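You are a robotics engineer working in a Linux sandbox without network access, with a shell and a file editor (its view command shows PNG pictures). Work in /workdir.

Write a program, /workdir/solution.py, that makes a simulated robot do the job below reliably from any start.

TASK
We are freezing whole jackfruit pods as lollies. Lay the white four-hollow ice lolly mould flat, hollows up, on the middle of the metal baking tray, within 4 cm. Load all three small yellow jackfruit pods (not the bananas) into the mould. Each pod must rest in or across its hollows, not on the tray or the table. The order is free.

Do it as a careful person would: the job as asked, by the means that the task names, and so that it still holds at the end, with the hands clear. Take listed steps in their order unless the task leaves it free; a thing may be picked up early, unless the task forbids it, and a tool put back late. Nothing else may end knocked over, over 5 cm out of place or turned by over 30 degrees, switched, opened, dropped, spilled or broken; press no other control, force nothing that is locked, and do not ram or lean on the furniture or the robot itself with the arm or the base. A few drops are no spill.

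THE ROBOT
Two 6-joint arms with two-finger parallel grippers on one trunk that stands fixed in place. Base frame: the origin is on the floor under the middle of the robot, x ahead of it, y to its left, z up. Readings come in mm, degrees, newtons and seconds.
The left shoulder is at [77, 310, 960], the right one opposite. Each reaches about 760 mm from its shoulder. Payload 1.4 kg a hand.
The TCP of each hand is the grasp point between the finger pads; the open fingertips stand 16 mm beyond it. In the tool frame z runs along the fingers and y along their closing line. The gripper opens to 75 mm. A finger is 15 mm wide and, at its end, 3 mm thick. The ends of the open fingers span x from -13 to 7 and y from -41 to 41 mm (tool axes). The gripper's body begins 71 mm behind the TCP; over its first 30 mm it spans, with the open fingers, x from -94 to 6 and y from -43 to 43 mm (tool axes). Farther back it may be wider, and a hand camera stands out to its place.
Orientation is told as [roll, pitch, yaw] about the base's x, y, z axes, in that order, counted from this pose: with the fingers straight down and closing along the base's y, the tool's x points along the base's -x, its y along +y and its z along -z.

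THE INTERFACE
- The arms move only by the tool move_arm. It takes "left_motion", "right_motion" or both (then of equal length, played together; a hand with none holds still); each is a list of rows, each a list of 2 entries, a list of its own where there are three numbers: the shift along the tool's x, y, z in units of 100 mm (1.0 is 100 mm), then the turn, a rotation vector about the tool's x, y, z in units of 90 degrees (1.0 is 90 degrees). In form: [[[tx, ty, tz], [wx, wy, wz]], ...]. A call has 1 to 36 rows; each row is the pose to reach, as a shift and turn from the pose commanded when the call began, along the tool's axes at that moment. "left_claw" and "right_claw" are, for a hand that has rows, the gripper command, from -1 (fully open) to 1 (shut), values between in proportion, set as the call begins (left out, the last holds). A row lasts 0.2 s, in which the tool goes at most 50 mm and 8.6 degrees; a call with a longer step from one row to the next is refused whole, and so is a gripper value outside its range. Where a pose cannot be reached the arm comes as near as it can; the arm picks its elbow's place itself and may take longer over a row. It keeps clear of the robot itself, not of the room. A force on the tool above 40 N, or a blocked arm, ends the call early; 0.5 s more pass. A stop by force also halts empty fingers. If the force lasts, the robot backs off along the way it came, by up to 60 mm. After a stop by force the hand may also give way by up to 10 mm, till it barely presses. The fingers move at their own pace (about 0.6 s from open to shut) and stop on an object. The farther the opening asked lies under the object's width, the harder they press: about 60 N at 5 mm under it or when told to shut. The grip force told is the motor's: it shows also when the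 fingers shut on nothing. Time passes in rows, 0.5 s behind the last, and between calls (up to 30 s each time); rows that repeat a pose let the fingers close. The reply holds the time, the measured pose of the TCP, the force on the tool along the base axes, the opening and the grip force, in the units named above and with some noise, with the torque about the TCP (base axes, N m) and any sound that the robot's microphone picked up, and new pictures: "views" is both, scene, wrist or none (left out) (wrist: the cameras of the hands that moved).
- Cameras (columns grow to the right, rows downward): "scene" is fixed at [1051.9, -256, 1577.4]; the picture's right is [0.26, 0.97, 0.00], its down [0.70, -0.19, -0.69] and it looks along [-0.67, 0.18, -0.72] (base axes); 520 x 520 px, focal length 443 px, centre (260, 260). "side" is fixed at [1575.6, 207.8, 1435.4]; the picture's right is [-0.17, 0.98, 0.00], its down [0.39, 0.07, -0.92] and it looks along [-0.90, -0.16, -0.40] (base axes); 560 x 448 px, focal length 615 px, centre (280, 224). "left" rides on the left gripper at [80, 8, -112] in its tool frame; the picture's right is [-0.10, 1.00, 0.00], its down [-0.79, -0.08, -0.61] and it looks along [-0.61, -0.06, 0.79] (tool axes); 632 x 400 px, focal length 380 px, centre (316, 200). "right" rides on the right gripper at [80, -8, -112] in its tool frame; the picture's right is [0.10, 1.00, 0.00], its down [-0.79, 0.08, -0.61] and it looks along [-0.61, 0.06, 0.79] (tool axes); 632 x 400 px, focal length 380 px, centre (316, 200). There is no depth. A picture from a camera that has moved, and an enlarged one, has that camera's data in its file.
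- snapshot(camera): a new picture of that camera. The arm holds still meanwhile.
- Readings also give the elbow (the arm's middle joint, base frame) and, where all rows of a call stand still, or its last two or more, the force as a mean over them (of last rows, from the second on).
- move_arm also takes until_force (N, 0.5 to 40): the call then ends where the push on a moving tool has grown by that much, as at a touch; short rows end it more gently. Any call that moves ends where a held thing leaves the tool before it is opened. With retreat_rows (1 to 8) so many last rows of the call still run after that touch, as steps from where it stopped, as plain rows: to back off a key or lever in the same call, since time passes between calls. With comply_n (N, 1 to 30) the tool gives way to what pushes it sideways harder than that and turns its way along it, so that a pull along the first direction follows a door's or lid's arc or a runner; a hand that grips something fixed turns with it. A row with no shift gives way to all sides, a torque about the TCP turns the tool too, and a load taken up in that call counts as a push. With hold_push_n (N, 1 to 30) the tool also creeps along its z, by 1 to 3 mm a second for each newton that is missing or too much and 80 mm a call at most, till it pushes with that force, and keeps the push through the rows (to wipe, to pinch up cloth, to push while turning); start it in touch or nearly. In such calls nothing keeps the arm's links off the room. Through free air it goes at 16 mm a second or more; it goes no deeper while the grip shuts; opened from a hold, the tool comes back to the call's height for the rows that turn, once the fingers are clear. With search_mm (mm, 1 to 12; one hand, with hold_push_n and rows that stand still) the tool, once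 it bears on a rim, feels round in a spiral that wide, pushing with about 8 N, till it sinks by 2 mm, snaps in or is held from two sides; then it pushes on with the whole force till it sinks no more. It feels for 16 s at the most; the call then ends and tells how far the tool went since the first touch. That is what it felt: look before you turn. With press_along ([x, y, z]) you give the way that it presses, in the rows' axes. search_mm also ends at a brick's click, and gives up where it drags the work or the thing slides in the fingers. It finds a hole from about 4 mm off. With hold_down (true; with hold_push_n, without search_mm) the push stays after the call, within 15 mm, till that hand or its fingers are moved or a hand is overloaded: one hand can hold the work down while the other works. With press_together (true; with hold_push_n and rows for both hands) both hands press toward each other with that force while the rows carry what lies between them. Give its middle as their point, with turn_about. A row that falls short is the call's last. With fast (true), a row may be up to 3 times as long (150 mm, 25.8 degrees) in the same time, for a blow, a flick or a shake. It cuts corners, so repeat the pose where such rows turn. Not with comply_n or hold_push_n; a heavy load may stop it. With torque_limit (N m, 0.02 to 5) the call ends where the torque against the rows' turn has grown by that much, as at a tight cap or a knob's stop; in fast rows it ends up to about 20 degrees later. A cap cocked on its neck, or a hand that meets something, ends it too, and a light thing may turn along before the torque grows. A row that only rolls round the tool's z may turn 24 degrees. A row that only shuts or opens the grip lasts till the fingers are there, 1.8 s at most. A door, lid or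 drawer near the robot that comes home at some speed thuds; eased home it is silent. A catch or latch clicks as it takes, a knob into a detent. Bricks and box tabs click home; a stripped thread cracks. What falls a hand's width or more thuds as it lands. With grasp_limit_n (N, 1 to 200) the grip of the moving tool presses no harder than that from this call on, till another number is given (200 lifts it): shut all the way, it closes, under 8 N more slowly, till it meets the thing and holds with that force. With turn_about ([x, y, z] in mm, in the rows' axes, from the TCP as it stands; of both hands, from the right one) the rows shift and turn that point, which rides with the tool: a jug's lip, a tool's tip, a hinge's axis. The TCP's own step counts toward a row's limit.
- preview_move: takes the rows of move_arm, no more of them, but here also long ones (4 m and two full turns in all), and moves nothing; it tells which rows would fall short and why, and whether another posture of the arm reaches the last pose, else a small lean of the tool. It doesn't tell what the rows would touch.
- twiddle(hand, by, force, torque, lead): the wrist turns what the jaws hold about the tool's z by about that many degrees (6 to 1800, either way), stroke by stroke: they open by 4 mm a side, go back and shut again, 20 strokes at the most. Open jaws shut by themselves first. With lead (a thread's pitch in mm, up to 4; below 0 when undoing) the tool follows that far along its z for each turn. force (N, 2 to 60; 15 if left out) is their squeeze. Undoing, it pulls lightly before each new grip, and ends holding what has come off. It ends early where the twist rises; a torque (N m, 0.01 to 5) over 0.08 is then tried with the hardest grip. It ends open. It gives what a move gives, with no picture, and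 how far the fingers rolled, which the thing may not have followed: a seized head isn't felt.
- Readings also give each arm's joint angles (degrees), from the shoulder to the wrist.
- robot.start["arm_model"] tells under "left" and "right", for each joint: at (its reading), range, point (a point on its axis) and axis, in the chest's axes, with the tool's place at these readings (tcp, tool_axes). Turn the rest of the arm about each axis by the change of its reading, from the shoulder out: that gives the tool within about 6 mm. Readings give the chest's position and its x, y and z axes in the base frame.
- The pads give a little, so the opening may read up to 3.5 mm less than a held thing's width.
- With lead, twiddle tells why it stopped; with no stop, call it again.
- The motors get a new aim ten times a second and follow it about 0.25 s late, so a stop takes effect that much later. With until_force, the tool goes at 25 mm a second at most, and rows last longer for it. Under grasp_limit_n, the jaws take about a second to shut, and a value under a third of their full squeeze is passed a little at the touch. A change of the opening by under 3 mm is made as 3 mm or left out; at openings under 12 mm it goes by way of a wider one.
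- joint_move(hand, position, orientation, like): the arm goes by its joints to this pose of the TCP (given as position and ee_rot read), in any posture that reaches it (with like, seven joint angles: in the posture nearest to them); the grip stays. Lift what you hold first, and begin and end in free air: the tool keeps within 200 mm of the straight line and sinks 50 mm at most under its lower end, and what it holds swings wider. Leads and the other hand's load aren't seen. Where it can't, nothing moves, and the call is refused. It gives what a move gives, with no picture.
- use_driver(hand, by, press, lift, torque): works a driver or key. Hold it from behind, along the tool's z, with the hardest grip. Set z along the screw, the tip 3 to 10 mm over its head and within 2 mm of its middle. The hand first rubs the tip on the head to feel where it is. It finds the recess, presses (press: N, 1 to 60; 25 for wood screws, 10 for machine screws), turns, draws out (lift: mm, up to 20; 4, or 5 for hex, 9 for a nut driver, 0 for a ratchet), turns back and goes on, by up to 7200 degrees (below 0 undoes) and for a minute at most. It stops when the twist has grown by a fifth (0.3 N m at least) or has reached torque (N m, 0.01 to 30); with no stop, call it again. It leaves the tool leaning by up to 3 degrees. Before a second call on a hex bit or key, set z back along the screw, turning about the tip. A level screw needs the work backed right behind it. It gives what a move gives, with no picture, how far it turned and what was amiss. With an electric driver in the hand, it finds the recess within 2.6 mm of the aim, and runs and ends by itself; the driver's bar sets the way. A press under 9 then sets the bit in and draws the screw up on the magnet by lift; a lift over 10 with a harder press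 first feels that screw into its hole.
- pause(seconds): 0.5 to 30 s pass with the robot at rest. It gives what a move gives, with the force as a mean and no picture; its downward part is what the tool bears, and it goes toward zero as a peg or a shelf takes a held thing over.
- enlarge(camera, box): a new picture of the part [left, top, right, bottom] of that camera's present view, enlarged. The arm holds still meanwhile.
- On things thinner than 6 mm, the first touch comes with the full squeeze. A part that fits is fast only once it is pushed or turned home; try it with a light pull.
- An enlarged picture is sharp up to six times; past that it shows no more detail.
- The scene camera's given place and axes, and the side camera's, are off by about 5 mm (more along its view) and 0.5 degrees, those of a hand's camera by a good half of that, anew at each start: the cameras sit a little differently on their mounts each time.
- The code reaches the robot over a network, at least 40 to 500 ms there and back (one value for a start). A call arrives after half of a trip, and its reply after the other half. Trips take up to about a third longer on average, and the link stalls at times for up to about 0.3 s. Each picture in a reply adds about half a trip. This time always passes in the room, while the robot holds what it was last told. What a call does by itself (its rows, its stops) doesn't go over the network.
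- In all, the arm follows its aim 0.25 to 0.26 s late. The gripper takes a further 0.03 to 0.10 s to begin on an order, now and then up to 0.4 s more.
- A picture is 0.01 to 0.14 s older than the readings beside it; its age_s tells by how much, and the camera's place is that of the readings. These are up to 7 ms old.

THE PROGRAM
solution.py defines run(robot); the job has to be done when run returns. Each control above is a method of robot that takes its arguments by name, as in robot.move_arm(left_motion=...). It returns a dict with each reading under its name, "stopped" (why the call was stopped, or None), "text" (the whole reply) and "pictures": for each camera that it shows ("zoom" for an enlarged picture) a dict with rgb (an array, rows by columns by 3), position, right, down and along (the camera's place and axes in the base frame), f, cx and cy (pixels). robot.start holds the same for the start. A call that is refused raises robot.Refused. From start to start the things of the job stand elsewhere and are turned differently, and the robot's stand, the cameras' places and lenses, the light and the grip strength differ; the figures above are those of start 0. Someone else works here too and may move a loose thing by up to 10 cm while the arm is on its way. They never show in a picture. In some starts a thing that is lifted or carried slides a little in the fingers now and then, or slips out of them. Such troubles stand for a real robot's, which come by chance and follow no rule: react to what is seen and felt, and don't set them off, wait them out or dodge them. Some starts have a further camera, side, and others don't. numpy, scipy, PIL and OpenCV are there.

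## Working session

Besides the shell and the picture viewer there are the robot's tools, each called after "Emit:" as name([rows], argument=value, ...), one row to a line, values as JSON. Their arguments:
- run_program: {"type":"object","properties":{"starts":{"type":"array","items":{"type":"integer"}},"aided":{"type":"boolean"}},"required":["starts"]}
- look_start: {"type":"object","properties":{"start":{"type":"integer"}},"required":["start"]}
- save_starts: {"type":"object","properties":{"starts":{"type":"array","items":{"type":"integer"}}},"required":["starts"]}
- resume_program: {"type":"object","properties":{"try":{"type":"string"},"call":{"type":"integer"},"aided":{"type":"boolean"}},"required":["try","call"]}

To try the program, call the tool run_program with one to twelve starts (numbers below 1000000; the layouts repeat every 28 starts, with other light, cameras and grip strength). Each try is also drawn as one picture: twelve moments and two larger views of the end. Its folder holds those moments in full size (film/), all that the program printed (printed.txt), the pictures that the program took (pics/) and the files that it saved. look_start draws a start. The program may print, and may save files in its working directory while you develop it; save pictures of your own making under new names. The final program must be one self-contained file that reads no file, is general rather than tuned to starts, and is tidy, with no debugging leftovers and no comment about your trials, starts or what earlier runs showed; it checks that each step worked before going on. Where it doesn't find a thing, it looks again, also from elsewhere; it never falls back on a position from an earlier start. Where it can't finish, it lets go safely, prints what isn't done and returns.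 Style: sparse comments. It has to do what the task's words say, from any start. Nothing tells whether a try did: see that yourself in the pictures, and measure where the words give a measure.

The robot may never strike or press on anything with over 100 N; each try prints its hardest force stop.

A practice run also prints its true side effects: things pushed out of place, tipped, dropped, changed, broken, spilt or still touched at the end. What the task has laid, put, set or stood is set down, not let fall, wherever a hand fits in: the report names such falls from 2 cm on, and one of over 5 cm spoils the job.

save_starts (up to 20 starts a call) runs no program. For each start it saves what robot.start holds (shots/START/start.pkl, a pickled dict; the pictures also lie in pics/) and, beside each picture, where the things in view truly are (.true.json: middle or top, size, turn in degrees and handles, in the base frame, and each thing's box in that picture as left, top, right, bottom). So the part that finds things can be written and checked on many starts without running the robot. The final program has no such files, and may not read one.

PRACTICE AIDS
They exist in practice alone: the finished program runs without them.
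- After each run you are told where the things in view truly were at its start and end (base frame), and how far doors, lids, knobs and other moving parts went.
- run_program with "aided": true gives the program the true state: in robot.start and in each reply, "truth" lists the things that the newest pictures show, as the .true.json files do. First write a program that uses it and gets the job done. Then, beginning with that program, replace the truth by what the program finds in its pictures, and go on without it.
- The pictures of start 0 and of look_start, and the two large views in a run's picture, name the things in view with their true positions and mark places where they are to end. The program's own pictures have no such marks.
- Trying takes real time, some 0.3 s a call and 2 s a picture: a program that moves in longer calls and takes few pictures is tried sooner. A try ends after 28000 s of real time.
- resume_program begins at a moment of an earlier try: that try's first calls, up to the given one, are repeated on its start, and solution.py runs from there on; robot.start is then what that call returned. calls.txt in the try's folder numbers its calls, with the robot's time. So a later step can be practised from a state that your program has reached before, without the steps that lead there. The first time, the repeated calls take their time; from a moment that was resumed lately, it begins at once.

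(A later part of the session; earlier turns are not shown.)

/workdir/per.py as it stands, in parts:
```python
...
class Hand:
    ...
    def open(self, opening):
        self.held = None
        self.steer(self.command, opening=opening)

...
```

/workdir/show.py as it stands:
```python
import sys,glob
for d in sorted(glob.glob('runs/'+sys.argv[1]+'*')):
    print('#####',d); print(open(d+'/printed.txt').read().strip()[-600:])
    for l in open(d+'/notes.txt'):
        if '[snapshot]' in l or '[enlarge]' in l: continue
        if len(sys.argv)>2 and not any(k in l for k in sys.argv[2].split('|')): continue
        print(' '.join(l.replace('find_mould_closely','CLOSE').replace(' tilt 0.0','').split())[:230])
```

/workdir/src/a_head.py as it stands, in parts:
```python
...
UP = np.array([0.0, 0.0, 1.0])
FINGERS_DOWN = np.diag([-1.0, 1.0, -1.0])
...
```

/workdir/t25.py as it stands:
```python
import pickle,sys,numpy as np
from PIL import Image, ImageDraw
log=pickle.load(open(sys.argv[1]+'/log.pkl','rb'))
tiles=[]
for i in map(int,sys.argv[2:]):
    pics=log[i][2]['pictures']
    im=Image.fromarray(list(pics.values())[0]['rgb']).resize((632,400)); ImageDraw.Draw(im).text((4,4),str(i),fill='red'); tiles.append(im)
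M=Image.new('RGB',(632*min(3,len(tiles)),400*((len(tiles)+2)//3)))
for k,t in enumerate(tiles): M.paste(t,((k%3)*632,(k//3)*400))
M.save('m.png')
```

View /workdir/m.png

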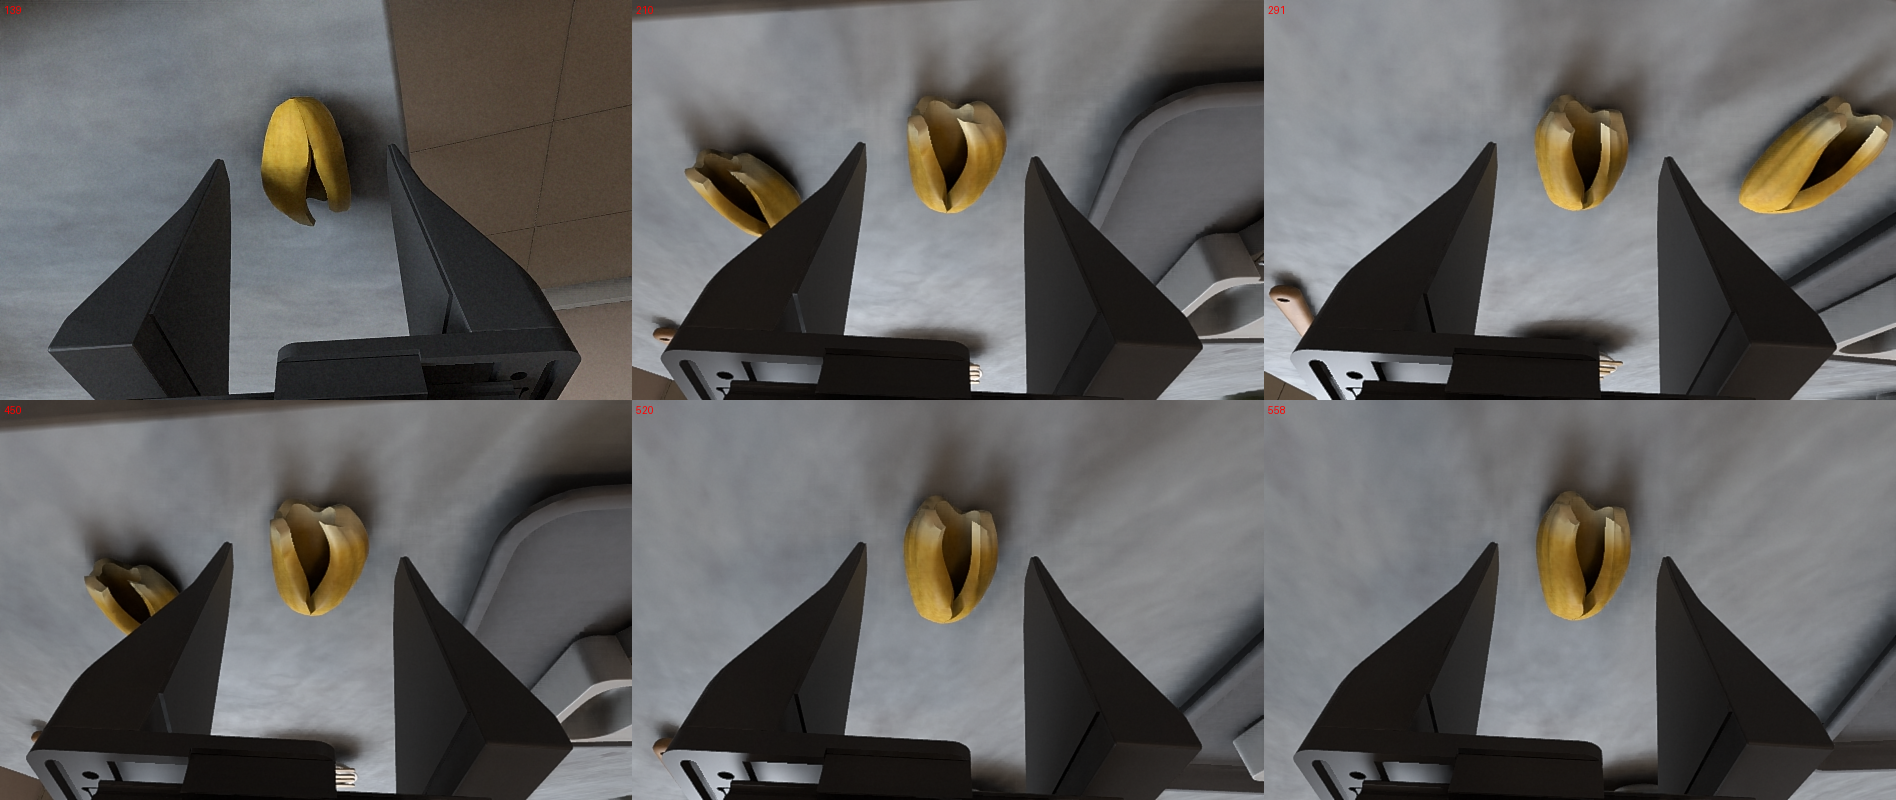

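```bash
cd /workdir && sed -n '/^166 /,/^190 /p' runs/009_start1/notes.txt | cut -c1-200; python3 show.py 009_start6 | sed -n '/POD/,$p' | cut -c1-200 | head -60; python3 t25.py runs/009_start1 169 187 237; python3 - <<'EOF'
import json
d=json.load(open('/workdir/shots/11/pics/000_scene.true.json')) if False else None
import glob
f=glob.glob('/workdir/shots/11/pics/*scene*.true.json')[0]
print(open(f).read()[:2500])
EOF
```

```text
166 next_step POD right cost 118 grasp [ 441.9 -194.5  824.2] yaw -12.8 tilt 18.0 o62 release [544.8  10.1 843.3] yaw -0.6 tilt 36.0 True
168 go right [490.6  41.1 885. ] yaw -0.6 tilt 36.0 miss [ 1.1 -1.2 15.9] open 75.0 lag -4.9 
169 [snapshot] 
170 find_mould_closely [566.6  52.7 833.9] yaw 0.7 tilt 6.0 agree 0.44 seen 0.92 0.6s
171 move_pod RAISED Setback("the mould is not in the hand's view")
173 go right [ 270. -450.  980.] yaw -0.0 tilt 0.0 miss [0.  1.6 9.9] open 75.0 lag 1.1 
174 [snapshot] 
175 find_tray [535.5  57.7 818. ] yaw 0.4 tilt 0.0 agree 0.64 seen 0.89 1.8s
176 [enlarge] 
177 find_tray [535.7  41.2 818. ] yaw 0.3 tilt 0.0 agree 0.67 seen 1.00 0.5s
178 find_mould [556.   39.9 826. ] yaw -0.6 tilt 0.0 agree 0.78 seen 1.00 0.8s
179 [enlarge] 
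180 find_mould [559.6  40.3 830. ] yaw -0.6 tilt 0.0 agree 0.80 seen 1.00 0.1s
181 find_pods [ 446.9 -195.5  810.5] yaw 167.3 tilt 0.0; [ 466.4 -286.8  810.5] yaw -170.3 tilt 0.0; [551.9  70.6 810.5] yaw 171.9 tilt 0.0 0.1s
182 find_pods [562.7  73.1 824. ] yaw 178.3 tilt 0.0 0.0s
183 survey ===== off 25.1 loose 2 loaded [[3.0, 33.0, -1.0]] rel [ 5.9 -0.7]
184 next_step POD right cost 137 grasp [ 461.5 -287.6  824.2] yaw 9.7 tilt 18.0 o62 release [544.8  10.1 843.3] yaw -0.6 tilt 36.0 True
186 go right [490.7  41.  885. ] yaw -0.6 tilt 36.0 miss [ 3.3 -1.4  9.6] open 75.0 lag -3.6 
187 [snapshot] 
188 find_mould_closely [566.6  52.1 833.7] yaw 0.7 tilt 5.9 agree 0.44 seen 0.90 0.6s
189 move_pod RAISED Setback("the mould is not in the hand's view")
191 go right [ 270. -450.  980.] yaw -0.0 tilt 0.0 miss [-0.6  3.2  7.1] open 75.0 lag -1.1 
192 [snapshot] 
193 find_tray [535.8  41.7 818. ] yaw 0.3 tilt 0.0 agree 0.74 seen 0.90 1.7s
194 [enlarge] 
195 find_tray [535.8  41.2 818. ] yaw 0.2 tilt 0.0 agree 0.66 seen 1.00 0.5s
196 find_mould [556.2  39.9 826. ] yaw -0.7 tilt 0.0 agree 0.79 seen 1.00 0.8s
197 [enlarge] 
198 find_mould [559.6  40.3 830. ] yaw -0.6 tilt 0.0 agree 0.80 seen 1.00 0.1s
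199 find_pods [ 446.8 -195.5  810.5] yaw 167.3 tilt 0.0; [ 466.3 -286.7  810.5] yaw -169.7 tilt 0.0; [551.6  70.8 810.5] yaw 173.4 tilt 0.0 0.1s
200 find_pods [562.6  72.8 824. ] yaw 177.2 tilt 0.0 0.0s
201 survey ===== off 25.2 loose 2 loaded [[3.0, 32.0, -2.0]] rel [ 5.8 -0.7]
202 next_step POD left cost 154 grasp [ 434.6 -192.8  822.1] yaw -12.7 tilt 51.0 o62 release [545.6  10.1 843.5] yaw -0.6 tilt 33.0 True
204 go left [502.5  40.9 892.7] yaw -0.6 tilt 24.0 miss [-0.3  2.1  7.9] open 74.4 lag -1.8 
205 [snapshot] 
206 find_mould_closely [555.8  53.3 830.5] yaw -0.3 tilt 0.1 agree 0.85 seen 0.91 0.3s
207 learn left [-2.  -0.7  0.8 -0.4]
208 find_pods [547.1  84.4 824.1] yaw -179.7 tilt 0.0 0.0s
210 go left [ 371.  -166.5  885. ] yaw -12.7 tilt 42.0 miss [-2.5  3.4  7.1] open 74.4 lag -1.1 
211 [snapshot] 
212 find_pods [ 452.  -181.4  810.5] yaw 157.7 tilt 0.0; [ 470.8 -277.1  810.5] yaw -179.7 tilt 0.0 0.0s
215 go left [ 441.5 -177.1  856.9] yaw -22.3 tilt 45.0 miss [ 1.  -3.2 10.5] open 61.5 lag -4.5 
216 [snapshot] 
217 find_pods [ 467.9 -279.2  810.5] yaw -171.6 tilt 0.0; [ 522.  -195.   810.5] yaw 171.7 tilt 0.0 0.0s
218 move_pod RAISED Setback('the pod is not where it was')
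221 go left [ 442.6 -180.3  885. ] yaw -22.3 tilt 45.5 miss [ 0.4  0.7 -0.4] open 61.5 lag 13.6 
223 go left [270. 450. 980.] yaw -0.0 tilt 0.0 miss [-2.4 -1.7 15. ] open 74.4 lag -1.3 
224 [snapshot] 
225 find_tray [535.9  40.9 818. ] yaw 0.2 tilt 0.0 agree 0.73 seen 0.90 1.8s
226 [enlarge] 
227 find_tray [535.7  41.5 818. ] yaw 0.3 tilt 0.0 agree 0.69 seen 1.00 0.5s
228 find_mould [556.1  39.9 826. ] yaw -0.6 tilt 0.0 agree 0.75 seen 1.00 0.8s
229 [enlarge] 
230 find_mould [559.5  40.3 830. ] yaw -0.6 tilt 0.0 agree 0.80 seen 1.00 0.1s
231 find_pods [ 466.4 -286.8  810.5] yaw -170.2 tilt 0.0; [ 517.7 -204.7  810.5] yaw 163.2 tilt 0.0; [551.8  70.9 810.5] yaw 174.2 tilt 0.0 0.1s
232 find_pods [563.1  72.2 824. ] yaw 174.0 tilt 0.0 0.0s
233 survey ===== off 25.2 loose 2 loaded [[3.0, 32.0, -5.0]] rel [ 5.8 -1. ]
234 next_step POD right cost 115 grasp [ 513.  -203.3  824.2] yaw -16.8 tilt 18.0 o62 release [544.8  10.1 843.3] yaw -0.6 tilt 36.0 True
236 go right [490.6  41.  885. ] yaw -0.6 tilt 36.0 miss [-1.2 -0.3 10.9] open 75.0 lag -4.9 
237 [snapshot] 
238 find_mould_closely [553.3  60.7 840.8] yaw -0.8 tilt 3.2 agree 0.80 seen 0.90 0.8s
239 learn right [ 3.  -1.2  0.3  0.2]
240 find_pods [543.6  89.  824. ] yaw 162.3 tilt 0.0 0.0s
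242 go right [ 484.5 -178.   891. ] yaw -16.8 tilt 0.0 miss [0.1 1.3 6. ] open 75.0 lag -0.2 
243 [snapshot] 
244 find_pods [ 455.9 -274.   810.5] yaw -171.9 tilt 0.0; [ 505.9 -193.   810.5] yaw 167.1 tilt 0.0 0.0s
246 go right [ 501.9 -192.1  858.1] yaw -12.9 tilt 15.0 miss [-0.2 -0.8  1. ] open 62.1 lag 5.2 
247 [snapshot] 
248 find_pods [ 463.8 -273.9  810.5] yaw -149.2 tilt 0.0; [ 506.2 -193.3  810.5] yaw 168.3 tilt 0.0 0.0s
249 go right [ 502.2 -192.4  858.1] yaw -12.9 tilt 15.0 miss [-0.5 -0.5  1. ] open 62.1 lag 5.2 
252 go right [ 502.2 -192.4  824.1] yaw -12.9 tilt 15.0 miss [-0.5 -0.6  0.5] open 62.1 lag -6.7 
253 [snapshot] 
254 find_pods [ 458.7 -269.4  810.5] yaw 173.7 tilt 0.0; [ 504.  -191.2  810.5] yaw 169.6 tilt 0.0 0.0s
256 grip right 35.7
258 go right [ 501.  -194.3  855. ] yaw -12.9 tilt 15.0 miss [-3.  -1.7 -1.9] open 35.7 lag 8.1 
260 go right [ 503.7 -163.9  852. ] yaw -11.1 tilt 16.7 miss [-4.6 -3.4  3.1] open 35.7 lag 5.2 
262 go right [ 509.4 -131.7  852. ] yaw -9.4 tilt 19.4 miss [-3.8 -1.6  7.7] open 35.7 lag -2.5 
264 go right [515.1 -99.6 864.1] yaw -7.6 tilt 22.1 miss [-3.9 -4.9 -0.2] open 35.7 lag -2.2 
266 go right [520.8 -67.4 864.1] yaw -5.8 tilt 24.8 miss [-6.1 -5.   0.3] open 35.7 lag -2.5 
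268 go right [526.5 -35.3 864.1] yaw -4.0 tilt 27.6 miss [-4.1 -1.   1.2] open 35.7 lag -3.6 
270 go right [532.2  -3.2 864.1] yaw -2.2 tilt 30.3 miss [-1.4 -4.4 -0.7] open 35.7 lag -2.9 
272 go right [537.9  29.  864.1] yaw -0.4 tilt 33.0 miss [ 0.6 -1.8  1. ] open 35.7 lag -3.9 
273 go right [537.9  29.  865.5] yaw -0.4 tilt 33.0 miss [ 0.6 -1.8 -0.4] open 35.7 lag -3.9 
274 [snapshot] 
275 find_mould_closely [552.2  58.5 829.9] yaw -0.7 tilt 0.1 agree 0.76 seen 0.77 0.3s
276 learn right [ 2.9 -1.3  0.2  0.1]
277 go right [538.1  28.4 865.5] yaw -0.6 tilt 32.9 miss [ 0.4 -1.2 -0.4] open 35.7 lag -3.9 
280 go right [538.1  28.4 843.5] yaw -0.6 tilt 32.9 miss [-0.2 -0.   0.5] open 35.7 lag -6.5 
281 [snapshot] 
282 find_mould_closely [551.9  58.8 830.4] yaw -0.7 tilt 0.0 agree 0.78 seen 0.67 0.3s
284 open right 44.7 38.1
286 open right 27.7 26.1
288 go right [538.8  28.6 885. ] yaw -0.8 tilt 32.9 miss [-0.5 -0.7  7.3] open 26.1 lag 0.8 
289 move_pod ok
291 go right [ 270. -450.  980.] yaw -0.0 tilt 0.0 miss [-1.8  3.   6.7] open 75.0 lag -0.8 
292 [snapshot] 
293 find_tray [535.9  41.3 818. ] yaw 0.2 tilt 0.0 agree 0.75 seen 0.90 1.8s
294 [enlarge] 
295 find_tray [535.8  41.3 818. ] yaw 0.3 tilt 0.0 agree 0.67 seen 1.00 0.5s
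296 find_mould [556.1  39.4 826. ] yaw -0.6 tilt 0.0 agree 0.78 seen 1.00 0.8s
297 [enlarge] 
298 find_mould [559.6  39.8 830. ] yaw -0.7 tilt 0.0 agree 0.80 seen 1.00 0.1s
299 find_pods [ 466.1 -286.9  810.5] yaw -169.9 tilt 0.0; [551.7  70.5 810.5] yaw 172.6 tilt 0.0; [559.3   6.9 810.5] yaw 174.7 tilt 0.0 0.1s
300 find_pods [563.1  72.3 824. ] yaw 177.0 tilt 0.0; [569.4   8.4 824. ] yaw -179.7 tilt 0.0 0.0s
301 survey ===== off 25.2 loose 1 loaded [[3.0, 33.0, -2.0], [10.0, -31.0, 1.0]] rel [ 5.8 -1.2]
302 next_step POD right cost 169 grasp [ 464.4 -287.2  823.6] yaw 10.1 tilt 6.0 o62 release [546.9 -51.2 843.8] yaw -0.7 tilt 24.0 True
304 go right [496.2  40.6 886.4] yaw -0.7 tilt 30.0 miss [-2.5 -0.3 10.8] open 75.0 lag -4.9 
305 [snapshot] 
306 find_mould_closely [551.8  58.7 830.3] yaw -0.7 tilt 0.0 agree 0.87 seen 0.92 0.3s
307 learn right [ 2.9 -1.3  0.2  0. ]
308 find_pods [546.6  26.1 824.1] yaw 168.4 tilt 0.0; [543.3  88.6 824.1] yaw 172.8 tilt 0.0 0.0s
310 go right [ 432.  -272.7  891. ] yaw 10.1 tilt 0.0 miss [1.5 1.6 7. ] open 75.0 lag -1.1 
311 [snapshot] 
312 find_pods [ 453.4 -279.   810.5] yaw -172.3 tilt 0.0 0.0s
314 go right [ 451.8 -279.2  857.6] yaw 7.7 tilt 6.0 miss [ 4.4 -0.2 10.7] open 63.0 lag -4.8 
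315 [snapshot] 
316 find_pods [ 453.6 -279.5  810.5] yaw -171.8 tilt 0.0 0.0s
317 go right [ 451.9 -279.7  857.6] yaw 7.7 tilt 6.0 miss [ 4.2  0.3 10.7] open 63.0 lag -4.8 
320 go right [ 451.9 -279.7  823.6] yaw 7.7 tilt 6.0 miss [0.2 0.4 0.9] open 63.0 lag -5.2 
321 [snapshot] 
322 find_pods [ 452.4 -280.3  810.5] yaw -171.5 tilt 0.0 0.0s
324 grip right 33.6
325 [move_arm] stopped in row 1 (right hand): the held thing left the tool; the commanded pose is now the measured one
326 go RAISED Setback('the right arm stopped: stopped in row 1 (right hand): the held thing left the tool; the commanded pose is now the measured one')
327 move_pod RAISED Setback('the right arm stopped: stopped in row 1 (right hand): the held thing left the tool; the commanded pose is now the measured one')
328 [move_arm] stopped in row 3 (right hand): the held thing left the tool; the commanded pose is now the measured one
329 go RAISED Setback('the right hand lost what it held')
331 go right [ 443.4 -279.5  885. ] yaw 7.6 tilt 3.6 miss [-1.5 -0.3 -2.2] open 0.0 lag 8.4 
333 go right [ 270. -450.  980.] yaw -0.0 tilt 0.0 miss [0.7 3.2 6.9] open 75.0 lag 1.7 
334 [snapshot] 
335 find_tray [535.5  57.7 818. ] yaw 0.5 tilt 0.0 agree 0.64 seen 0.90 1.9s
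336 [enlarge] 
337 find_tray [535.8  41.3 818. ] yaw 0.3 tilt 0.0 agree 0.67 seen 1.00 0.6s
338 find_mould [556.1  39.4 826. ] yaw -0.6 tilt 0.0 agree 0.77 seen 1.00 0.9s
339 [enlarge] 
340 find_mould [559.6  39.8 830. ] yaw -0.7 tilt 0.0 agree 0.81 seen 1.00 0.1s
341 find_pods [ 466.3 -286.2  810.5] yaw -175.5 tilt 0.0; [551.9  70.1 810.5] yaw 172.3 tilt 0.0; [559.4   6.7 810.5] yaw 175.4 tilt 0.0 0.1s
342 find_pods [563.1  72.1 824. ] yaw 174.1 tilt 0.0; [569.3   8.4 824. ] yaw -177.9 tilt 0.0 0.0s
343 survey ===== off 25.2 loose 1 loaded [[3.0, 32.0, -5.0], [10.0, -31.0, 3.0]] rel [ 5.8 -1.2]
344 next_step POD right cost 209 grasp [ 464.6 -286.3  823.6] yaw 4.5 tilt 6.0 o62 release [547.  -51.2 843.8] yaw -0.7 tilt 24.0 True
346 go right [496.3  40.6 886.4] yaw -0.7 tilt 30.0 miss [ 4.3 -1.7 11.2] open 75.0 lag -5.4 
347 [snapshot] 
348 find_mould_closely [552.4  58.3 830.2] yaw -0.7 tilt 0.1 agree 0.85 seen 0.93 0.3s
349 learn right [ 2.9 -1.3  0.2 -0.1]
350 find_pods [543.8  88.2 824.1] yaw 173.9 tilt 0.0; [548.7  26.6 824.1] yaw 166.4 tilt 0.0 0.0s
352 go right [ 432.4 -269.7  891. ] yaw 4.5 tilt 0.0 miss [ 1.4 -2.6  7.8] open 75.0 lag -1.9 
353 [snapshot] 
354 find_pods [ 453.7 -278.1  810.5] yaw -178.0 tilt 0.0 0.0s
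356 go right [ 452.  -278.2  857.6] yaw 2.0 tilt 6.0 miss [ 1.4 -1.3 11.4] open 63.0 lag -5.5 
357 [snapshot] 
358 find_pods [ 453.9 -279.5  810.5] yaw -177.2 tilt 0.0 0.0s
359 go right [ 452.3 -279.5  857.6] yaw 2.0 tilt 6.0 miss [ 1.1  0.1 11.4] open 63.0 lag -5.5 
362 go right [ 452.3 -279.5  823.6] yaw 2.0 tilt 6.0 miss [-1.1 -0.  -1.1] open 63.0 lag -3.9 
363 [snapshot] 
364 find_pods [ 453.3 -279.3  810.5] yaw -176.1 tilt 0.0 0.0s
366 grip right 33.0
367 [move_arm] stopped in row 1 (right hand): the held thing left the tool; the commanded pose is now the measured one
368 go RAISED Setback('the right arm stopped: stopped in row 1 (right hand): the held thing left the tool; the commanded pose is now the measured one')
369 move_pod RAISED Setback('the right arm stopped: stopped in row 1 (right hand): the held thing left the tool; the commanded pose is now the measured one')
371 go RAISED Setback('the right hand lost what it held')
373 go right [ 448.2 -279.7  885. ] yaw 1.8 tilt 4.0 miss [-2.7  0.2 -2.7] open 0.0 lag 8.9 
375 go right [ 270. -450.  980.] yaw -0.0 tilt 0.0 miss [1.6 0.5 6.4] open 75.0 lag 2.7 
376 [snapshot] 
377 find_tray [535.9  41.1 818. ] yaw 0.2 tilt 0.0 agree 0.72 seen 0.90 2.1s
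378 [enlarge] 
379 find_tray [535.9  41.2 818. ] yaw 0.3 tilt 0.0 agree 0.65 seen 1.00 0.6s
380 find_mould [556.2  39.4 826. ] yaw -0.6 tilt 0.0 agree 0.78 seen 1.00 0.8s
381 [enlarge] 
382 find_mould [559.6  39.8 830. ] yaw -0.7 tilt 0.0 agree 0.80 seen 1.00 0.1s
383 find_pods [ 467.8 -287.5  810.5] yaw 177.5 tilt 0.0; [552.1  70.4 810.5] yaw 172.8 tilt 0.0; [559.3   6.7 810.5] yaw 174.8 tilt 0.0 0.1s
384 find_pods [562.9  72.7 824. ] yaw 177.9 tilt 0.0; [569.4   8.4 824. ] yaw -179.0 tilt 0.0 0.0s
385 survey ===== off 25.3 loose 1 loaded [[3.0, 33.0, -1.0], [10.0, -31.0, 2.0]] rel [ 5.7 -1.2]
386 next_step POD right cost 249 grasp [ 466.2 -287.4  823.6] yaw -2.5 tilt 6.0 o62 release [547.  -51.2 843.8] yaw -0.7 tilt 24.0 True
388 go right [496.2  40.6 886.4] yaw -0.7 tilt 30.0 miss [ 1.7 -0.6  6.2] open 75.0 lag -0.3 
389 [snapshot] 
390 find_mould_closely [552.3  58.4 830.2] yaw -0.7 tilt 0.0 agree 0.84 seen 0.90 0.3s
391 learn right [ 2.9 -1.3  0.2 -0.2]
392 find_pods [547.6  25.5 824.1] yaw 167.0 tilt 0.0; [543.8  88.3 824.1] yaw 172.5 tilt 0.0 0.0s
394 go right [ 433.8 -267.8  891. ] yaw -2.5 tilt 0.0 miss [-0.5 -0.9  5.6] open 75.0 lag 0.4 
395 [snapshot] 
396 find_pods [ 455.2 -279.3  810.5] yaw 175.7 tilt 0.0 0.0s
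398 go right [ 453.6 -279.1  857.6] yaw -4.3 tilt 6.0 miss [1.1 2.9 9.3] open 63.0 lag -3.3 
399 [snapshot] 
400 find_pods [ 455.3 -279.9  810.5] yaw 176.4 tilt 0.0 0.0s
401 go right [ 453.6 -279.8  857.6] yaw -4.3 tilt 6.0 miss [1.1 3.5 9.3] open 63.0 lag -3.3 
404 go right [ 453.6 -279.8  823.6] yaw -4.3 tilt 6.0 miss [-0.8  0.4  0.6] open 63.0 lag -4.4 
405 [snapshot] 
406 find_pods [ 454.3 -279.7  810.5] yaw 177.4 tilt 0.0 0.0s
408 grip right 23.4
409 [move_arm] stopped in row 1 (right hand): the held thing left the tool; the commanded pose is now the measured one
410 go RAISED Setback('the right arm stopped: stopped in row 1 (right hand): the held thing left the tool; the commanded pose is now the measured one')
411 move_pod RAISED Setback('the right arm stopped: stopped in row 1 (right hand): the held thing left the tool; the commanded pose is now the measured one')
412 [move_arm] stopped in row 3 (right hand): the held thing left the tool; the commanded pose is now the measured one
413 go RAISED Setback('the right hand lost what it held')
415 go right [ 447.8 -280.6  885. ] yaw -4.3 tilt 4.3 miss [-3.2  1.7  0.1] open 0.0 lag 6.1 
417 go right [ 270. -450.  980.] yaw -0.0 tilt 0.0 miss [1.2 1.1 5.6] open 75.0 lag 0.6 
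418 [snapshot] 
419 find_tray [535.9  40.8 818. ] yaw 0.3 tilt 0.0 agree 0.76 seen 0.90 1.8s
420 [enlarge] 
421 find_tray [535.7  41.2 818. ] yaw 0.2 tilt 0.0 agree 0.67 seen 1.00 0.5s
422 find_mould [556.2  39.4 826. ] yaw -0.6 tilt 0.0 agree 0.77 seen 1.00 0.9s
423 [enlarge] 
424 find_mould [559.6  39.8 830. ] yaw -0.7 tilt 0.0 agree 0.81 seen 1.00 0.1s
425 find_pods [ 469.5 -289.3  810.5] yaw 173.9 tilt 0.0; [552.1  70.2 810.5] yaw 171.9 tilt 0.0; [559.3   6.9 810.5] yaw 174.1 tilt 0.0 0.1s
426 find_pods [562.9  72.7 824. ] yaw 176.8 tilt 0.0; [569.6   8.5 824. ] yaw 179.2 tilt 0.0 0.0s
427 survey ===== off 25.1 loose 1 loaded [[3.0, 33.0, -3.0], [10.0, -31.0, -0.0]] rel [ 5.9 -1.2]
< truncated lines 207-429 >
...ree 0.81 seen 1.00 0.1s
714 find_pods [ 469.1 -298.7  810.5] yaw 129.6 tilt 0.0; [551.9  70.2 810.5] yaw 171.6 tilt 0.0; [559.3   6.9 810.5] yaw 174.7 tilt 0.0 0.1s
715 find_pods [562.7  72.8 824. ] yaw 177.8 tilt 0.0; [569.4   8.4 824. ] yaw -178.9 tilt 0.0 0.0s
716 survey ===== off 25.4 loose 1 loaded [[3.0, 33.0, -2.0], [10.0, -31.0, 2.0]] rel [ 5.6 -1.2]
717 next_step POD right cost 572 grasp [ 468.  -297.4  823.6] yaw -50.4 tilt 6.0 o62 release [547.  -51.3 843.8] yaw -0.7 tilt 24.0 True
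719 go right [496.2  40.5 886.4] yaw -0.7 tilt 30.0 miss [ 1.4 -2.5  6.3] open 74.7 lag -0.4 
720 [snapshot] 
721 find_mould_closely [551.8  58.2 830.2] yaw -0.8 tilt 0.0 agree 0.85 seen 0.91 0.2s
722 learn right [ 2.9 -1.3  0.2 -0.4]
723 find_pods [543.   87.9 824.1] yaw 171.1 tilt 0.0; [548.8  26.4 824.1] yaw 154.9 tilt 0.0 0.0s
725 go right [ 444.2 -259.7  891. ] yaw -50.4 tilt 0.0 miss [ 3.6 -2.1 -0.3] open 74.7 lag 6.2 
726 [snapshot] 
727 find_pods [ 457.  -286.2  810.5] yaw 128.6 tilt 0.0 0.0s
729 go right [ 456.  -284.9  857.6] yaw -51.4 tilt 6.0 miss [2.4 2.6 4.6] open 62.7 lag 1.4 
730 [snapshot] 
731 find_pods [ 457.  -287.4  810.5] yaw 128.1 tilt 0.0 0.0s
733 go right [ 455.9 -286.1  857.6] yaw -51.4 tilt 6.0 miss [-0.8 -0.5  3. ] open 62.7 lag 3.1 
735 go right [ 455.9 -286.1  823.6] yaw -51.4 tilt 6.0 miss [1.  0.3 1.8] open 62.7 lag -1.9 
736 [snapshot] 
737 find_pods [ 456.8 -285.5  810.5] yaw 128.7 tilt 0.0 0.0s
739 grip right 22.8
740 [move_arm] stopped in row 1 (right hand): the held thing left the tool; the commanded pose is now the measured one
741 go RAISED Setback('the right hand lost what it held')
742 move_pod RAISED Setback('the right hand lost what it held')
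744 go right [ 454.8 -285.8  885. ] yaw -51.3 tilt 5.7 miss [-1.4 -0.8 -2.1] open 0.0 lag 8.3 
746 go right [ 270. -450.  980.] yaw -0.0 tilt 0.0 miss [-0.6  2.   6.4] open 75.0 lag 2.0 
747 [snapshot] 
748 find_tray [535.5  57.6 818. ] yaw 0.5 tilt 0.0 agree 0.64 seen 0.90 1.7s
749 [enlarge] 
750 find_tray [535.8  41.2 818. ] yaw 0.3 tilt 0.0 agree 0.67 seen 1.00 0.5s
751 find_mould [556.3  39.4 826. ] yaw -0.6 tilt 0.0 agree 0.78 seen 1.00 0.8s
752 [enlarge] 
753 find_mould [559.6  39.8 830. ] yaw -0.7 tilt 0.0 agree 0.80 seen 1.00 0.1s
754 find_pods [ 472.  -296.3  810.5] yaw 122.4 tilt 0.0; [551.9  70.2 810.5] yaw 172.3 tilt 0.0; [559.2   6.8 810.5] yaw 177.2 tilt 0.0 0.1s
755 find_pods [562.7  72.7 824. ] yaw 177.7 tilt 0.0; [569.5   8.6 824. ] yaw 179.5 tilt 0.0 0.0s
756 survey ===== off 25.2 loose 1 loaded [[3.0, 33.0, -2.0], [10.0, -31.0, 0.0]] rel [ 5.8 -1.2]
757 next_step POD right cost 611 grasp [ 471.1 -294.9  823.6] yaw -57.6 tilt 6.0 o62 release [547.  -51.2 843.8] yaw -0.7 tilt 24.0 True
759 go right [496.2  40.6 886.4] yaw -0.7 tilt 30.0 miss [ 1.8 -1.6  7.9] open 75.0 lag -2.0 
760 [snapshot] 
761 find_mould_closely [551.7  58.4 829.5] yaw -0.7 tilt 0.0 agree 0.84 seen 0.92 0.3s
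762 learn right [ 2.9 -1.3  0.2 -0.1]
763 find_pods [543.4  88.3 823.9] yaw 172.4 tilt 0.0; [548.8  25.9 823.9] yaw 152.5 tilt 0.0 0.0s
765 go right [ 449.9 -255.2  891. ] yaw -57.6 tilt 0.0 miss [-0.7 -0.6  2.4] open 75.0 lag 3.6 
766 [snapshot] 
767 find_pods [ 460.7 -284.   810.5] yaw 123.4 tilt 0.0 0.0s
769 go right [ 459.7 -282.7  857.6] yaw -56.6 tilt 6.0 miss [0.9 2.5 9.1] open 63.0 lag -3.3 
770 [snapshot] 
771 find_pods [ 460.7 -284.8  810.5] yaw 122.8 tilt 0.0 0.0s
772 go right [ 459.8 -283.5  857.6] yaw -56.6 tilt 6.0 miss [0.9 3.3 9.1] open 63.0 lag -3.3 
775 go right [ 459.8 -283.5  823.6] yaw -56.6 tilt 6.0 miss [-0.2 -1.7 -0.8] open 63.0 lag -3.1 
776 [snapshot] 
777 find_pods [ 459.6 -283.3  810.5] yaw 122.7 tilt 0.0 0.0s
779 grip right 23.1
781 [move_arm] stopped in row 1 (right hand): the held thing left the tool; the commanded pose is now the measured one
782 go RAISED Setback('the right hand lost what it held')
783 move_pod RAISED Setback('the right hand lost what it held')
785 go right [ 456.  -286.4  885. ] yaw -56.3 tilt 5.1 miss [-1.1 -0.1 -0.9] open 0.0 lag 7.1 
787 go right [ 270. -450.  980.] yaw -0.0 tilt 0.0 miss [-1.2 -0.8  5.2] open 74.7 lag 1.9 
788 [snapshot] 
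789 find_tray [535.5  57.7 818. ] yaw 0.5 tilt 0.0 agree 0.64 seen 0.90 1.8s
790 [enlarge] 
791 find_tray [535.8  41.2 818. ] yaw 0.3 tilt 0.0 agree 0.66 seen 1.00 0.5s
792 find_mould [556.1  39.4 826. ] yaw -0.6 tilt 0.0 agree 0.78 seen 1.00 0.8s
793 [enlarge] 
794 find_mould [559.6  39.8 830. ] yaw -0.7 tilt 0.0 agree 0.80 seen 1.00 0.1s
795 find_pods [ 470.3 -298.6  810.5] yaw 122.1 tilt 0.0; [551.9  70.3 810.5] yaw 171.3 tilt 0.0; [559.    6.6 810.5] yaw 178.3 tilt 0.0 0.1s
796 find_pods [562.8  72.6 824. ] yaw 176.5 tilt 0.0; [569.5   8.4 824. ] yaw 180.0 tilt 0.0 0.0s
797 survey ===== off 25.2 loose 1 loaded [[3.0, 33.0, -3.0], [10.0, -31.0, 1.0]] rel [ 5.9 -1.2]
798 next_step POD right cost 652 grasp [ 469.4 -297.2  823.6] yaw -57.9 tilt 6.0 o62 release [547.1 -51.2 843.8] yaw -0.7 tilt 24.0 True
800 go right [496.3  40.5 886.4] yaw -0.7 tilt 30.0 miss [ 1.8 -1.5 12.5] open 74.7 lag -6.6 
801 [snapshot] 
802 find_mould_closely [551.8  58.4 830.2] yaw -0.5 tilt 0.2 agree 0.84 seen 0.94 0.2s
803 learn right [ 3.  -1.3  0.2 -0.1]
804 find_pods [543.2  88.2 824. ] yaw 172.9 tilt 0.0; [548.6  26.7 824. ] yaw 162.9 tilt 0.0 0.0s
806 go right [ 448.2 -257.5  891. ] yaw -57.9 tilt 0.0 miss [ 0.5 -1.9  4.4] open 74.7 lag 1.7 
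807 [snapshot] 
808 find_pods [ 458.6 -285.2  810.5] yaw 122.5 tilt 0.0 0.0s
811 go right [ 457.7 -283.8  857.6] yaw -57.5 tilt 6.0 miss [-3.  -0.1  5.5] open 62.7 lag 0.7 
812 [snapshot] 
813 find_pods [ 458.8 -287.9  810.5] yaw 121.8 tilt 0.0 0.0s
814 go right [ 457.9 -286.5  857.6] yaw -57.5 tilt 6.0 miss [-3.1  2.7  5.5] open 62.7 lag 0.7 
817 go right [ 457.9 -286.5  823.6] yaw -57.5 tilt 6.0 miss [-2.1  0.7 -1.3] open 62.7 lag -4.6 
818 [snapshot] 
819 find_pods [ 458.2 -286.2  810.5] yaw 123.4 tilt 0.0 0.0s
821 grip right 33.3
822 [move_arm] stopped in row 1 (right hand): the held thing left the tool; the commanded pose is now the measured one
823 go RAISED Setback('the right hand lost what it held')
824 move_pod RAISED Setback('the right hand lost what it held')
826 go right [ 454.6 -285.7  885. ] yaw -57.3 tilt 5.3 miss [-2.6  0.9 -1.5] open 0.0 lag 7.7 
828 go right [ 270. -450.  980.] yaw -0.0 tilt 0.0 miss [ 1.3 -3.2  4.1] open 75.0 lag 3.6 
829 [snapshot] 
830 find_tray [535.7  41.8 818. ] yaw 0.2 tilt 0.0 agree 0.73 seen 0.90 1.8s
831 [enlarge] 
832 find_tray [535.8  41.2 818. ] yaw 0.2 tilt 0.0 agree 0.66 seen 1.00 0.5s
833 find_mould [556.1  39.4 826. ] yaw -0.7 tilt 0.0 agree 0.77 seen 1.00 0.8s
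834 [enlarge] 
835 find_mould [559.6  39.8 830. ] yaw -0.7 tilt 0.0 agree 0.80 seen 1.00 0.1s
836 find_pods [ 468.8 -299.   810.5] yaw 117.0 tilt 0.0; [551.8  70.3 810.5] yaw 172.4 tilt 0.0; [559.4   6.8 810.5] yaw 173.3 tilt 0.0 0.1s
837 find_pods [562.7  72.6 824. ] yaw 176.8 tilt 0.0; [569.7   8.6 824. ] yaw 178.4 tilt 0.0 0.0s
838 survey ===== off 25.2 loose 1 loaded [[3.0, 33.0, -2.0], [10.0, -31.0, -1.0]] rel [ 5.8 -1.2]
839 next_step POD right cost 692 grasp [ 468.  -297.5  823.6] yaw -63.0 tilt 6.0 o62 release [547.  -51.2 843.8] yaw -0.7 tilt 24.0 True
841 go right [496.2  40.6 886.4] yaw -0.7 tilt 30.0 miss [-1.2  3.8  9.1] open 75.0 lag -3.2 
842 [snapshot] 
843 find_mould_closely [551.5  58.4 830.2] yaw -0.8 tilt 0.1 agree 0.86 seen 0.93 0.3s
844 learn right [ 2.9 -1.3  0.2 -0.2]
845 find_pods [546.3  26.6 824.1] yaw 169.5 tilt 0.0; [543.   88.5 824.1] yaw 173.0 tilt 0.0 0.0s
847 go right [ 448.5 -256.5  891. ] yaw -63.0 tilt 0.0 miss [ 3.7 -0.7 -0.4] open 75.0 lag 6.4 
848 [snapshot] 
849 find_pods [ 457.9 -286.   810.5] yaw 116.3 tilt 0.0 0.0s
852 go right [ 457.2 -284.5  857.6] yaw -63.7 tilt 6.0 miss [ 0.3 -1.1  5.6] open 61.8 lag 0.4 
853 [snapshot] 
854 find_pods [ 457.9 -287.6  810.5] yaw 115.6 tilt 0.0 0.0s
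855 go right [ 457.2 -286.1  857.6] yaw -63.7 tilt 6.0 miss [0.3 0.4 5.6] open 61.8 lag 0.4 
859 go right [ 457.2 -286.1  823.6] yaw -63.7 tilt 6.0 miss [0.9 0.6 0.8] open 61.8 lag 1.7 
860 [snapshot] 
861 find_pods [ 458.1 -286.3  810.5] yaw 116.7 tilt 0.0 0.0s
863 grip RAISED Setback("the right hand's grip missed")
864 move_pod RAISED Setback("the right hand's grip missed")
866 go right [ 460.9 -285.4  885. ] yaw -63.5 tilt 6.0 miss [-2.9 -0.4 -2.3] open 0.0 lag 8.5 
868 go right [ 270. -450.  980.] yaw -0.0 tilt 0.0 miss [ 2.1 -1.7  4.6] open 75.0 lag 3.8 
869 [snapshot] 
870 find_tray [535.7  41.8 818. ] yaw 0.3 tilt 0.0 agree 0.73 seen 0.90 1.8s
871 [enlarge] 
872 find_tray [535.8  41.3 818. ] yaw 0.3 tilt 0.0 agree 0.65 seen 1.00 0.5s
873 find_mould [556.2  39.4 826. ] yaw -0.6 tilt 0.0 agree 0.77 seen 1.00 0.8s
874 [enlarge] 
875 find_mould [559.6  39.8 830. ] yaw -0.7 tilt 0.0 agree 0.79 seen 1.00 0.1s
876 find_pods [ 474.2 -297.5  810.5] yaw 109.7 tilt 0.0; [552.1  70.3 810.5] yaw 172.7 tilt 0.0; [559.3   6.7 810.5] yaw 174.2 tilt 0.0 0.1s
877 find_pods [563.   72.5 824. ] yaw 176.1 tilt 0.0; [569.6   8.5 824. ] yaw 179.2 tilt 0.0 0.0s
878 survey ===== off 25.2 loose 1 loaded [[3.0, 33.0, -3.0], [10.0, -31.0, -0.0]] rel [ 5.8 -1.3]
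190 next_step POD right cost 118 grasp [ 531.2 -395.9 824.2] yaw -12.2 tilt 18.0 o62 release [ 636.2 -193.3 843.3] yaw -0.1 tilt 36.0 True
192 go right [ 587.3 -162.8 886.4] yaw -0.1 tilt 30.0 miss [ 0.7 -3. 10.4] open 74.5 lag -4.4
194 CLOSE [ 652.7 -154.5 830.2] yaw -0.2 tilt 0.2 agree 0.71 seen 0.92 0.8s
195 learn right [-1. -0.1 -2.2 1.1]
196 find_pods 0.0s
198 go right [ 503.7 -381.3 887.8] yaw -12.2 tilt 6.0 miss [0.4 1.5 8.6] open 74.5 lag -2.6
200 find_pods [ 534.3 -388.3 810.5] yaw 169.8; [ 544.2 -481.4 810.5] yaw 143.5 0.0s
202 go right [ 529.4 -387.4 858.2] yaw -10.2 tilt 18.0 miss [-1.6 1.3 -0. ] open 61.8 lag 6.0
204 find_pods [ 535.2 -389.2 810.5] yaw 170.7; [ 554.5 -480.1 810.5] yaw -172.2 0.0s
205 go right [ 530.3 -388.4 858.2] yaw -10.2 tilt 18.0 miss [-2.5 2.2 -0. ] open 61.8 lag 6.0
208 go right [ 530.3 -388.4 824.2] yaw -10.2 tilt 18.0 miss [-1.2 0.3 -1.1] open 61.8 lag -4.6
210 find_pods [ 533.7 -389. 810.5] yaw 172.4; [ 551.3 -481.3 810.5] yaw 146.8 0.0s
212 grip right 35.0
215 go right [ 529.2 -388.2 852.5] yaw -10.0 tilt 17.6 miss [ 1.3 -0.4 4.4] open 35.0 lag 7.3
217 go right [ 545.8 -359.6 852.5] yaw -8.7 tilt 20.7 miss [-2. -0.5 4.9] open 35.0 lag 2.4
220 go right [ 561.2 -330.5 864.5] yaw -7.3 tilt 23.3 miss [ 2.4 -0. 3.6] open 35.0 lag 2.9
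222 go right [ 576.6 -301.4 864.5] yaw -5.9 tilt 25.8 miss [-3.6 1.2 5.6] open 35.0 lag -2.7
224 go right [ 592. -272.3 864.5] yaw -4.4 tilt 28.4 miss [-6.6 0. -0.3] open 35.0 lag -2.4
226 go right [ 607.3 -243.2 864.5] yaw -3.0 tilt 30.9 miss [-4.3 -0.8 1.1] open 35.0 lag -3.6
228 go right [ 622.7 -214.1 864.5] yaw -1.6 tilt 33.5 miss [-3.8 0.3 -0.5] open 35.0 lag -3.1
230 go right [ 638.1 -185. 864.5] yaw -0.2 tilt 36.0 miss [-4.9 -0.9 -0.9] open 35.0 lag -2.3
231 go right [ 638.1 -185. 865.2] yaw -0.2 tilt 36.0 miss [-4.9 -0.9 -1.6] open 35.0 lag -2.3
233 CLOSE [ 652.6 -153.8 830.1] yaw -0.2 tilt 0.1 agree 0.65 seen 0.79 0.7s
234 learn right [-1. -0.1 -2.2 1. ]
235 go right [ 638.1 -184.1 865.3] yaw -0.2 tilt 35.9 miss [-5. -1.8 -1.8] open 35.0 lag -2.3
238 go right [ 638.1 -184.1 843.3] yaw -0.2 tilt 35.9 miss [-1. 0.7 -0.3] open 35.0 lag -6.6
240 CLOSE [ 652.2 -153. 829.9] yaw -0.3 tilt 0.2 agree 0.67 seen 0.69 0.7s
242 open right 44.0 37.2
244 open right 27.0 25.2
247 go right [ 637.4 -184.3 885. ] yaw -0.4 tilt 35.7 miss [ 0.5 -0.8 6.5] open 25.2 lag 8.4
248 move_pod ok
250 go right [ 270. -450. 980.] yaw -0.0 miss [2.4 0.6 6.8] open 75.0 lag 1.6
252 find_tray [ 629.2 -158.4 818. ] yaw -0.1 agree 0.77 seen 0.92 1.9s
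254 find_tray [ 629.3 -159.6 818. ] yaw -0.3 agree 0.69 seen 1.00 0.5s
255 find_mould [ 647.1 -163.8 826. ] yaw -0.4 agree 0.80 seen 1.00 0.9s
257 find_mould [ 650.8 -163.8 830. ] yaw -0.2 agree 0.84 seen 1.00 0.1s
258 find_pods [519.5 102.9 810.5] yaw 78.7; [ 554.6 -488.9 810.5] yaw -169.3; [ 648. -195.2 810.5] yaw -178.9 0.1s
259 find_pods [ 658.7 -194.9 824. ] yaw -172.2 0.0s
260 survey ===== off 27.8 loose 2 loaded [[8.0, -31.0, 8.0]] rel [ 3.5 -4.2]
261 next_step POD right cost 143 grasp [ 549. -489.9 824.3] yaw 10.7 tilt 21.0 o62 release [ 636.8 -255. 843.5] yaw -0.2 tilt 33.0 True
263 go right [ 587.4 -163.6 886.4] yaw -0.2 tilt 30.0 miss [-3.3 0.5 10.3] open 75.0 lag -4.3
265 CLOSE [ 652.6 -155.9 829.8] yaw -0.3 tilt 0.1 agree 0.73 seen 0.88 0.7s
266 learn right [-1. -0. -2.2 1. ]
267 find_pods [ 645.6 -187.6 824. ] yaw -170.1 0.0s
269 go right [ 507.1 -490.3 885. ] yaw 10.7 tilt 18.0 miss [-0.4 1.5 10.2] open 75.0 lag -4.1
271 find_pods [ 553.5 -480.6 810.5] yaw -171.2 0.0s
273 go right [ 547.8 -481.5 858.3] yaw 8.8 tilt 21.0 miss [-3.5 -0.3 9.8] open 62.0 lag -3.8
275 find_pods [ 555.1 -478.7 810.5] yaw -170.7 0.0s
276 go right [ 549.4 -479.6 858.3] yaw 8.8 tilt 21.0 miss [-5. -2.2 9.8] open 62.0 lag -3.8
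279 go right [ 549.4 -479.6 824.3] yaw 8.8 tilt 21.0 miss [-1.6 -0. -0.5] open 62.0 lag -6.5
281 find_pods [ 555. -478.4 810.5] yaw -169.3 0.0s
283 grip right 34.8
287 go right [ 547.8 -479.1 835.3] yaw 8.5 tilt 20.9 miss [ 0. 0.3 -2.8] open 34.8 lag 9.5
289 go right [ 560.7 -445.7 835.3] yaw 7.3 tilt 22.3 miss [-3.1 0. 1.7] open 34.8 lag 7.8
291 go right [ 573.7 -412.6 835.3] yaw 6.1 tilt 24.1 miss [-3.6 1.4 -1. ] open 34.8 lag 8.7
294 go right [ 586.7 -379.5 853.3] yaw 4.8 tilt 25.9 miss [ 1. -0.9 2.4] open 34.8 lag 10.5
296 go right [ 599.6 -346.4 853.3] yaw 3.5 tilt 27.7 miss [-4.8 -2.1 5.6] open 34.8 lag 4.7
298 go right [ 612.6 -313.2 865.2] yaw 2.3 tilt 29.4 miss [-4.9 -1.1 3.2] open 34.8 lag 1.5
300 go right [ 625.6 -280.1 865.2] yaw 1.0 tilt 31.2 miss [-3.6 -0.5 3.7] open 34.8 lag -2.3
302 go right [ 638.5 -247. 865.2] yaw -0.3 tilt 33.0 miss [-4.5 -0.4 0.1] open 34.8 lag -2.4
{"time_s": 0.0, "things": [{"name": "ice lolly mould", "centre": [551.0, 350.0, 813.0], "size": [241.0, 134.0, 26.0], "yaw": -90.0, "tilt": 0, "foot_top_z": [800.0, 826.0], "box": [124, 368, 273, 520]}, {"name": "tray", "top": [530.0, 0.0, 804.0], "size": [325.0, 225.0], "yaw": -90.0}, {"name": "jackfruit pod", "centre": [439.0, -237.0, 810.0], "size": [59.0, 39.0, 21.0], "yaw": 0.0, "tilt": 0, "foot_top_z": [800.0, 821.0], "box": [124, 207, 152, 222]}, {"name": "jackfruit pod", "centre": [418.0, 261.0, 810.0], "size": [54.0, 36.0, 20.0], "yaw": -90.0, "tilt": 0, "foot_top_z": [800.0, 820.0], "box": [243, 349, 268, 378]}, {"name": "jackfruit pod", "centre": [459.0, -330.0, 811.0], "size": [57.0, 38.0, 21.0], "yaw": 0.0, "tilt": 0, "foot_top_z": [800.0, 821.0], "box": [104, 191, 129, 205]}, {"name": "baking tray", "centre": [530.0, 0.0, 809.0], "size": [360.0, 260.0, 18.0], "yaw": -90.0, "tilt":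 0, "foot_top_z": [800.0, 818.0], "box": [41, 222, 234, 379]}, {"name": "linen drawer", "centre": [607.0, -195.0, 698.0], "handles": [[387.0, -195.0, 718.0]], "moves": "slides", "axis": [-1.0, 0.0, 0.0], "now": 0.0, "shut_open": [0.0, 340.0]}]}
```

View /workdir/m.png

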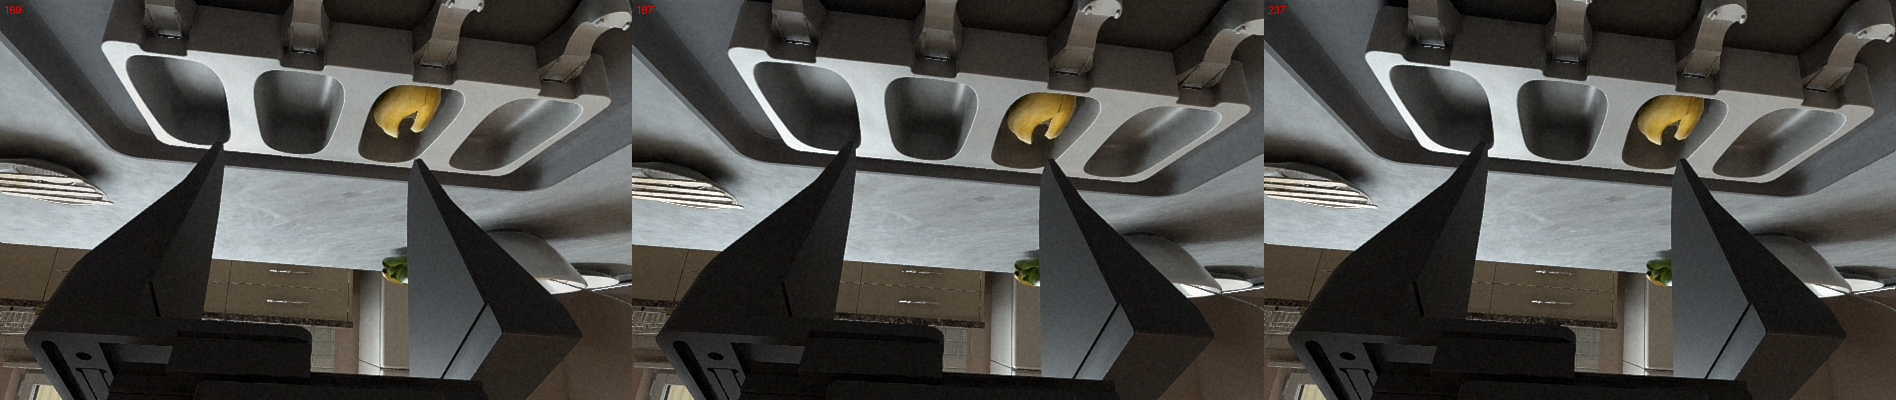

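```bash
cd /workdir && grep -n "claw\": 1\|grasp_limit" runs/009_start11/calls.txt | cut -c1-160 | head -5; sed -n 95,106p runs/009_start11/calls.txt | cut -c1-150
cat > dev/exp1.py <<'EOF'

def run(robot):
    class R: pass
    s = robot.start
    print(s['right_position'], s['right_ee_rot'], s['right_force'])
    R0 = Rotation.from_euler("xyz", s["right_ee_rot"], degrees=True).as_matrix() @ FINGERS_DOWN
    for dz in [-3]*9 + [3]*12:
        t = (R0.T @ (dz*UP) / 100).tolist()
        o = robot.move_arm(right_motion=[[t, [0, 0, 0]]])
        print(dz, o['right_position'], o['right_ee_rot'], o['right_force'], o['stopped'])
EOF
cat src/a_head.py dev/exp1.py > solution.py
```

```text
95 125.1 s move_arm
96 127.3 s move_arm
97 127.4 s snapshot
98 129.5 s enlarge
99 131.1 s enlarge
100 138.4 s move_arm
101 138.5 s snapshot
102 141.4 s move_arm
103 141.5 s snapshot
104 143.9 s move_arm
105 144.1 s snapshot
106 145.0 s move_arm
```

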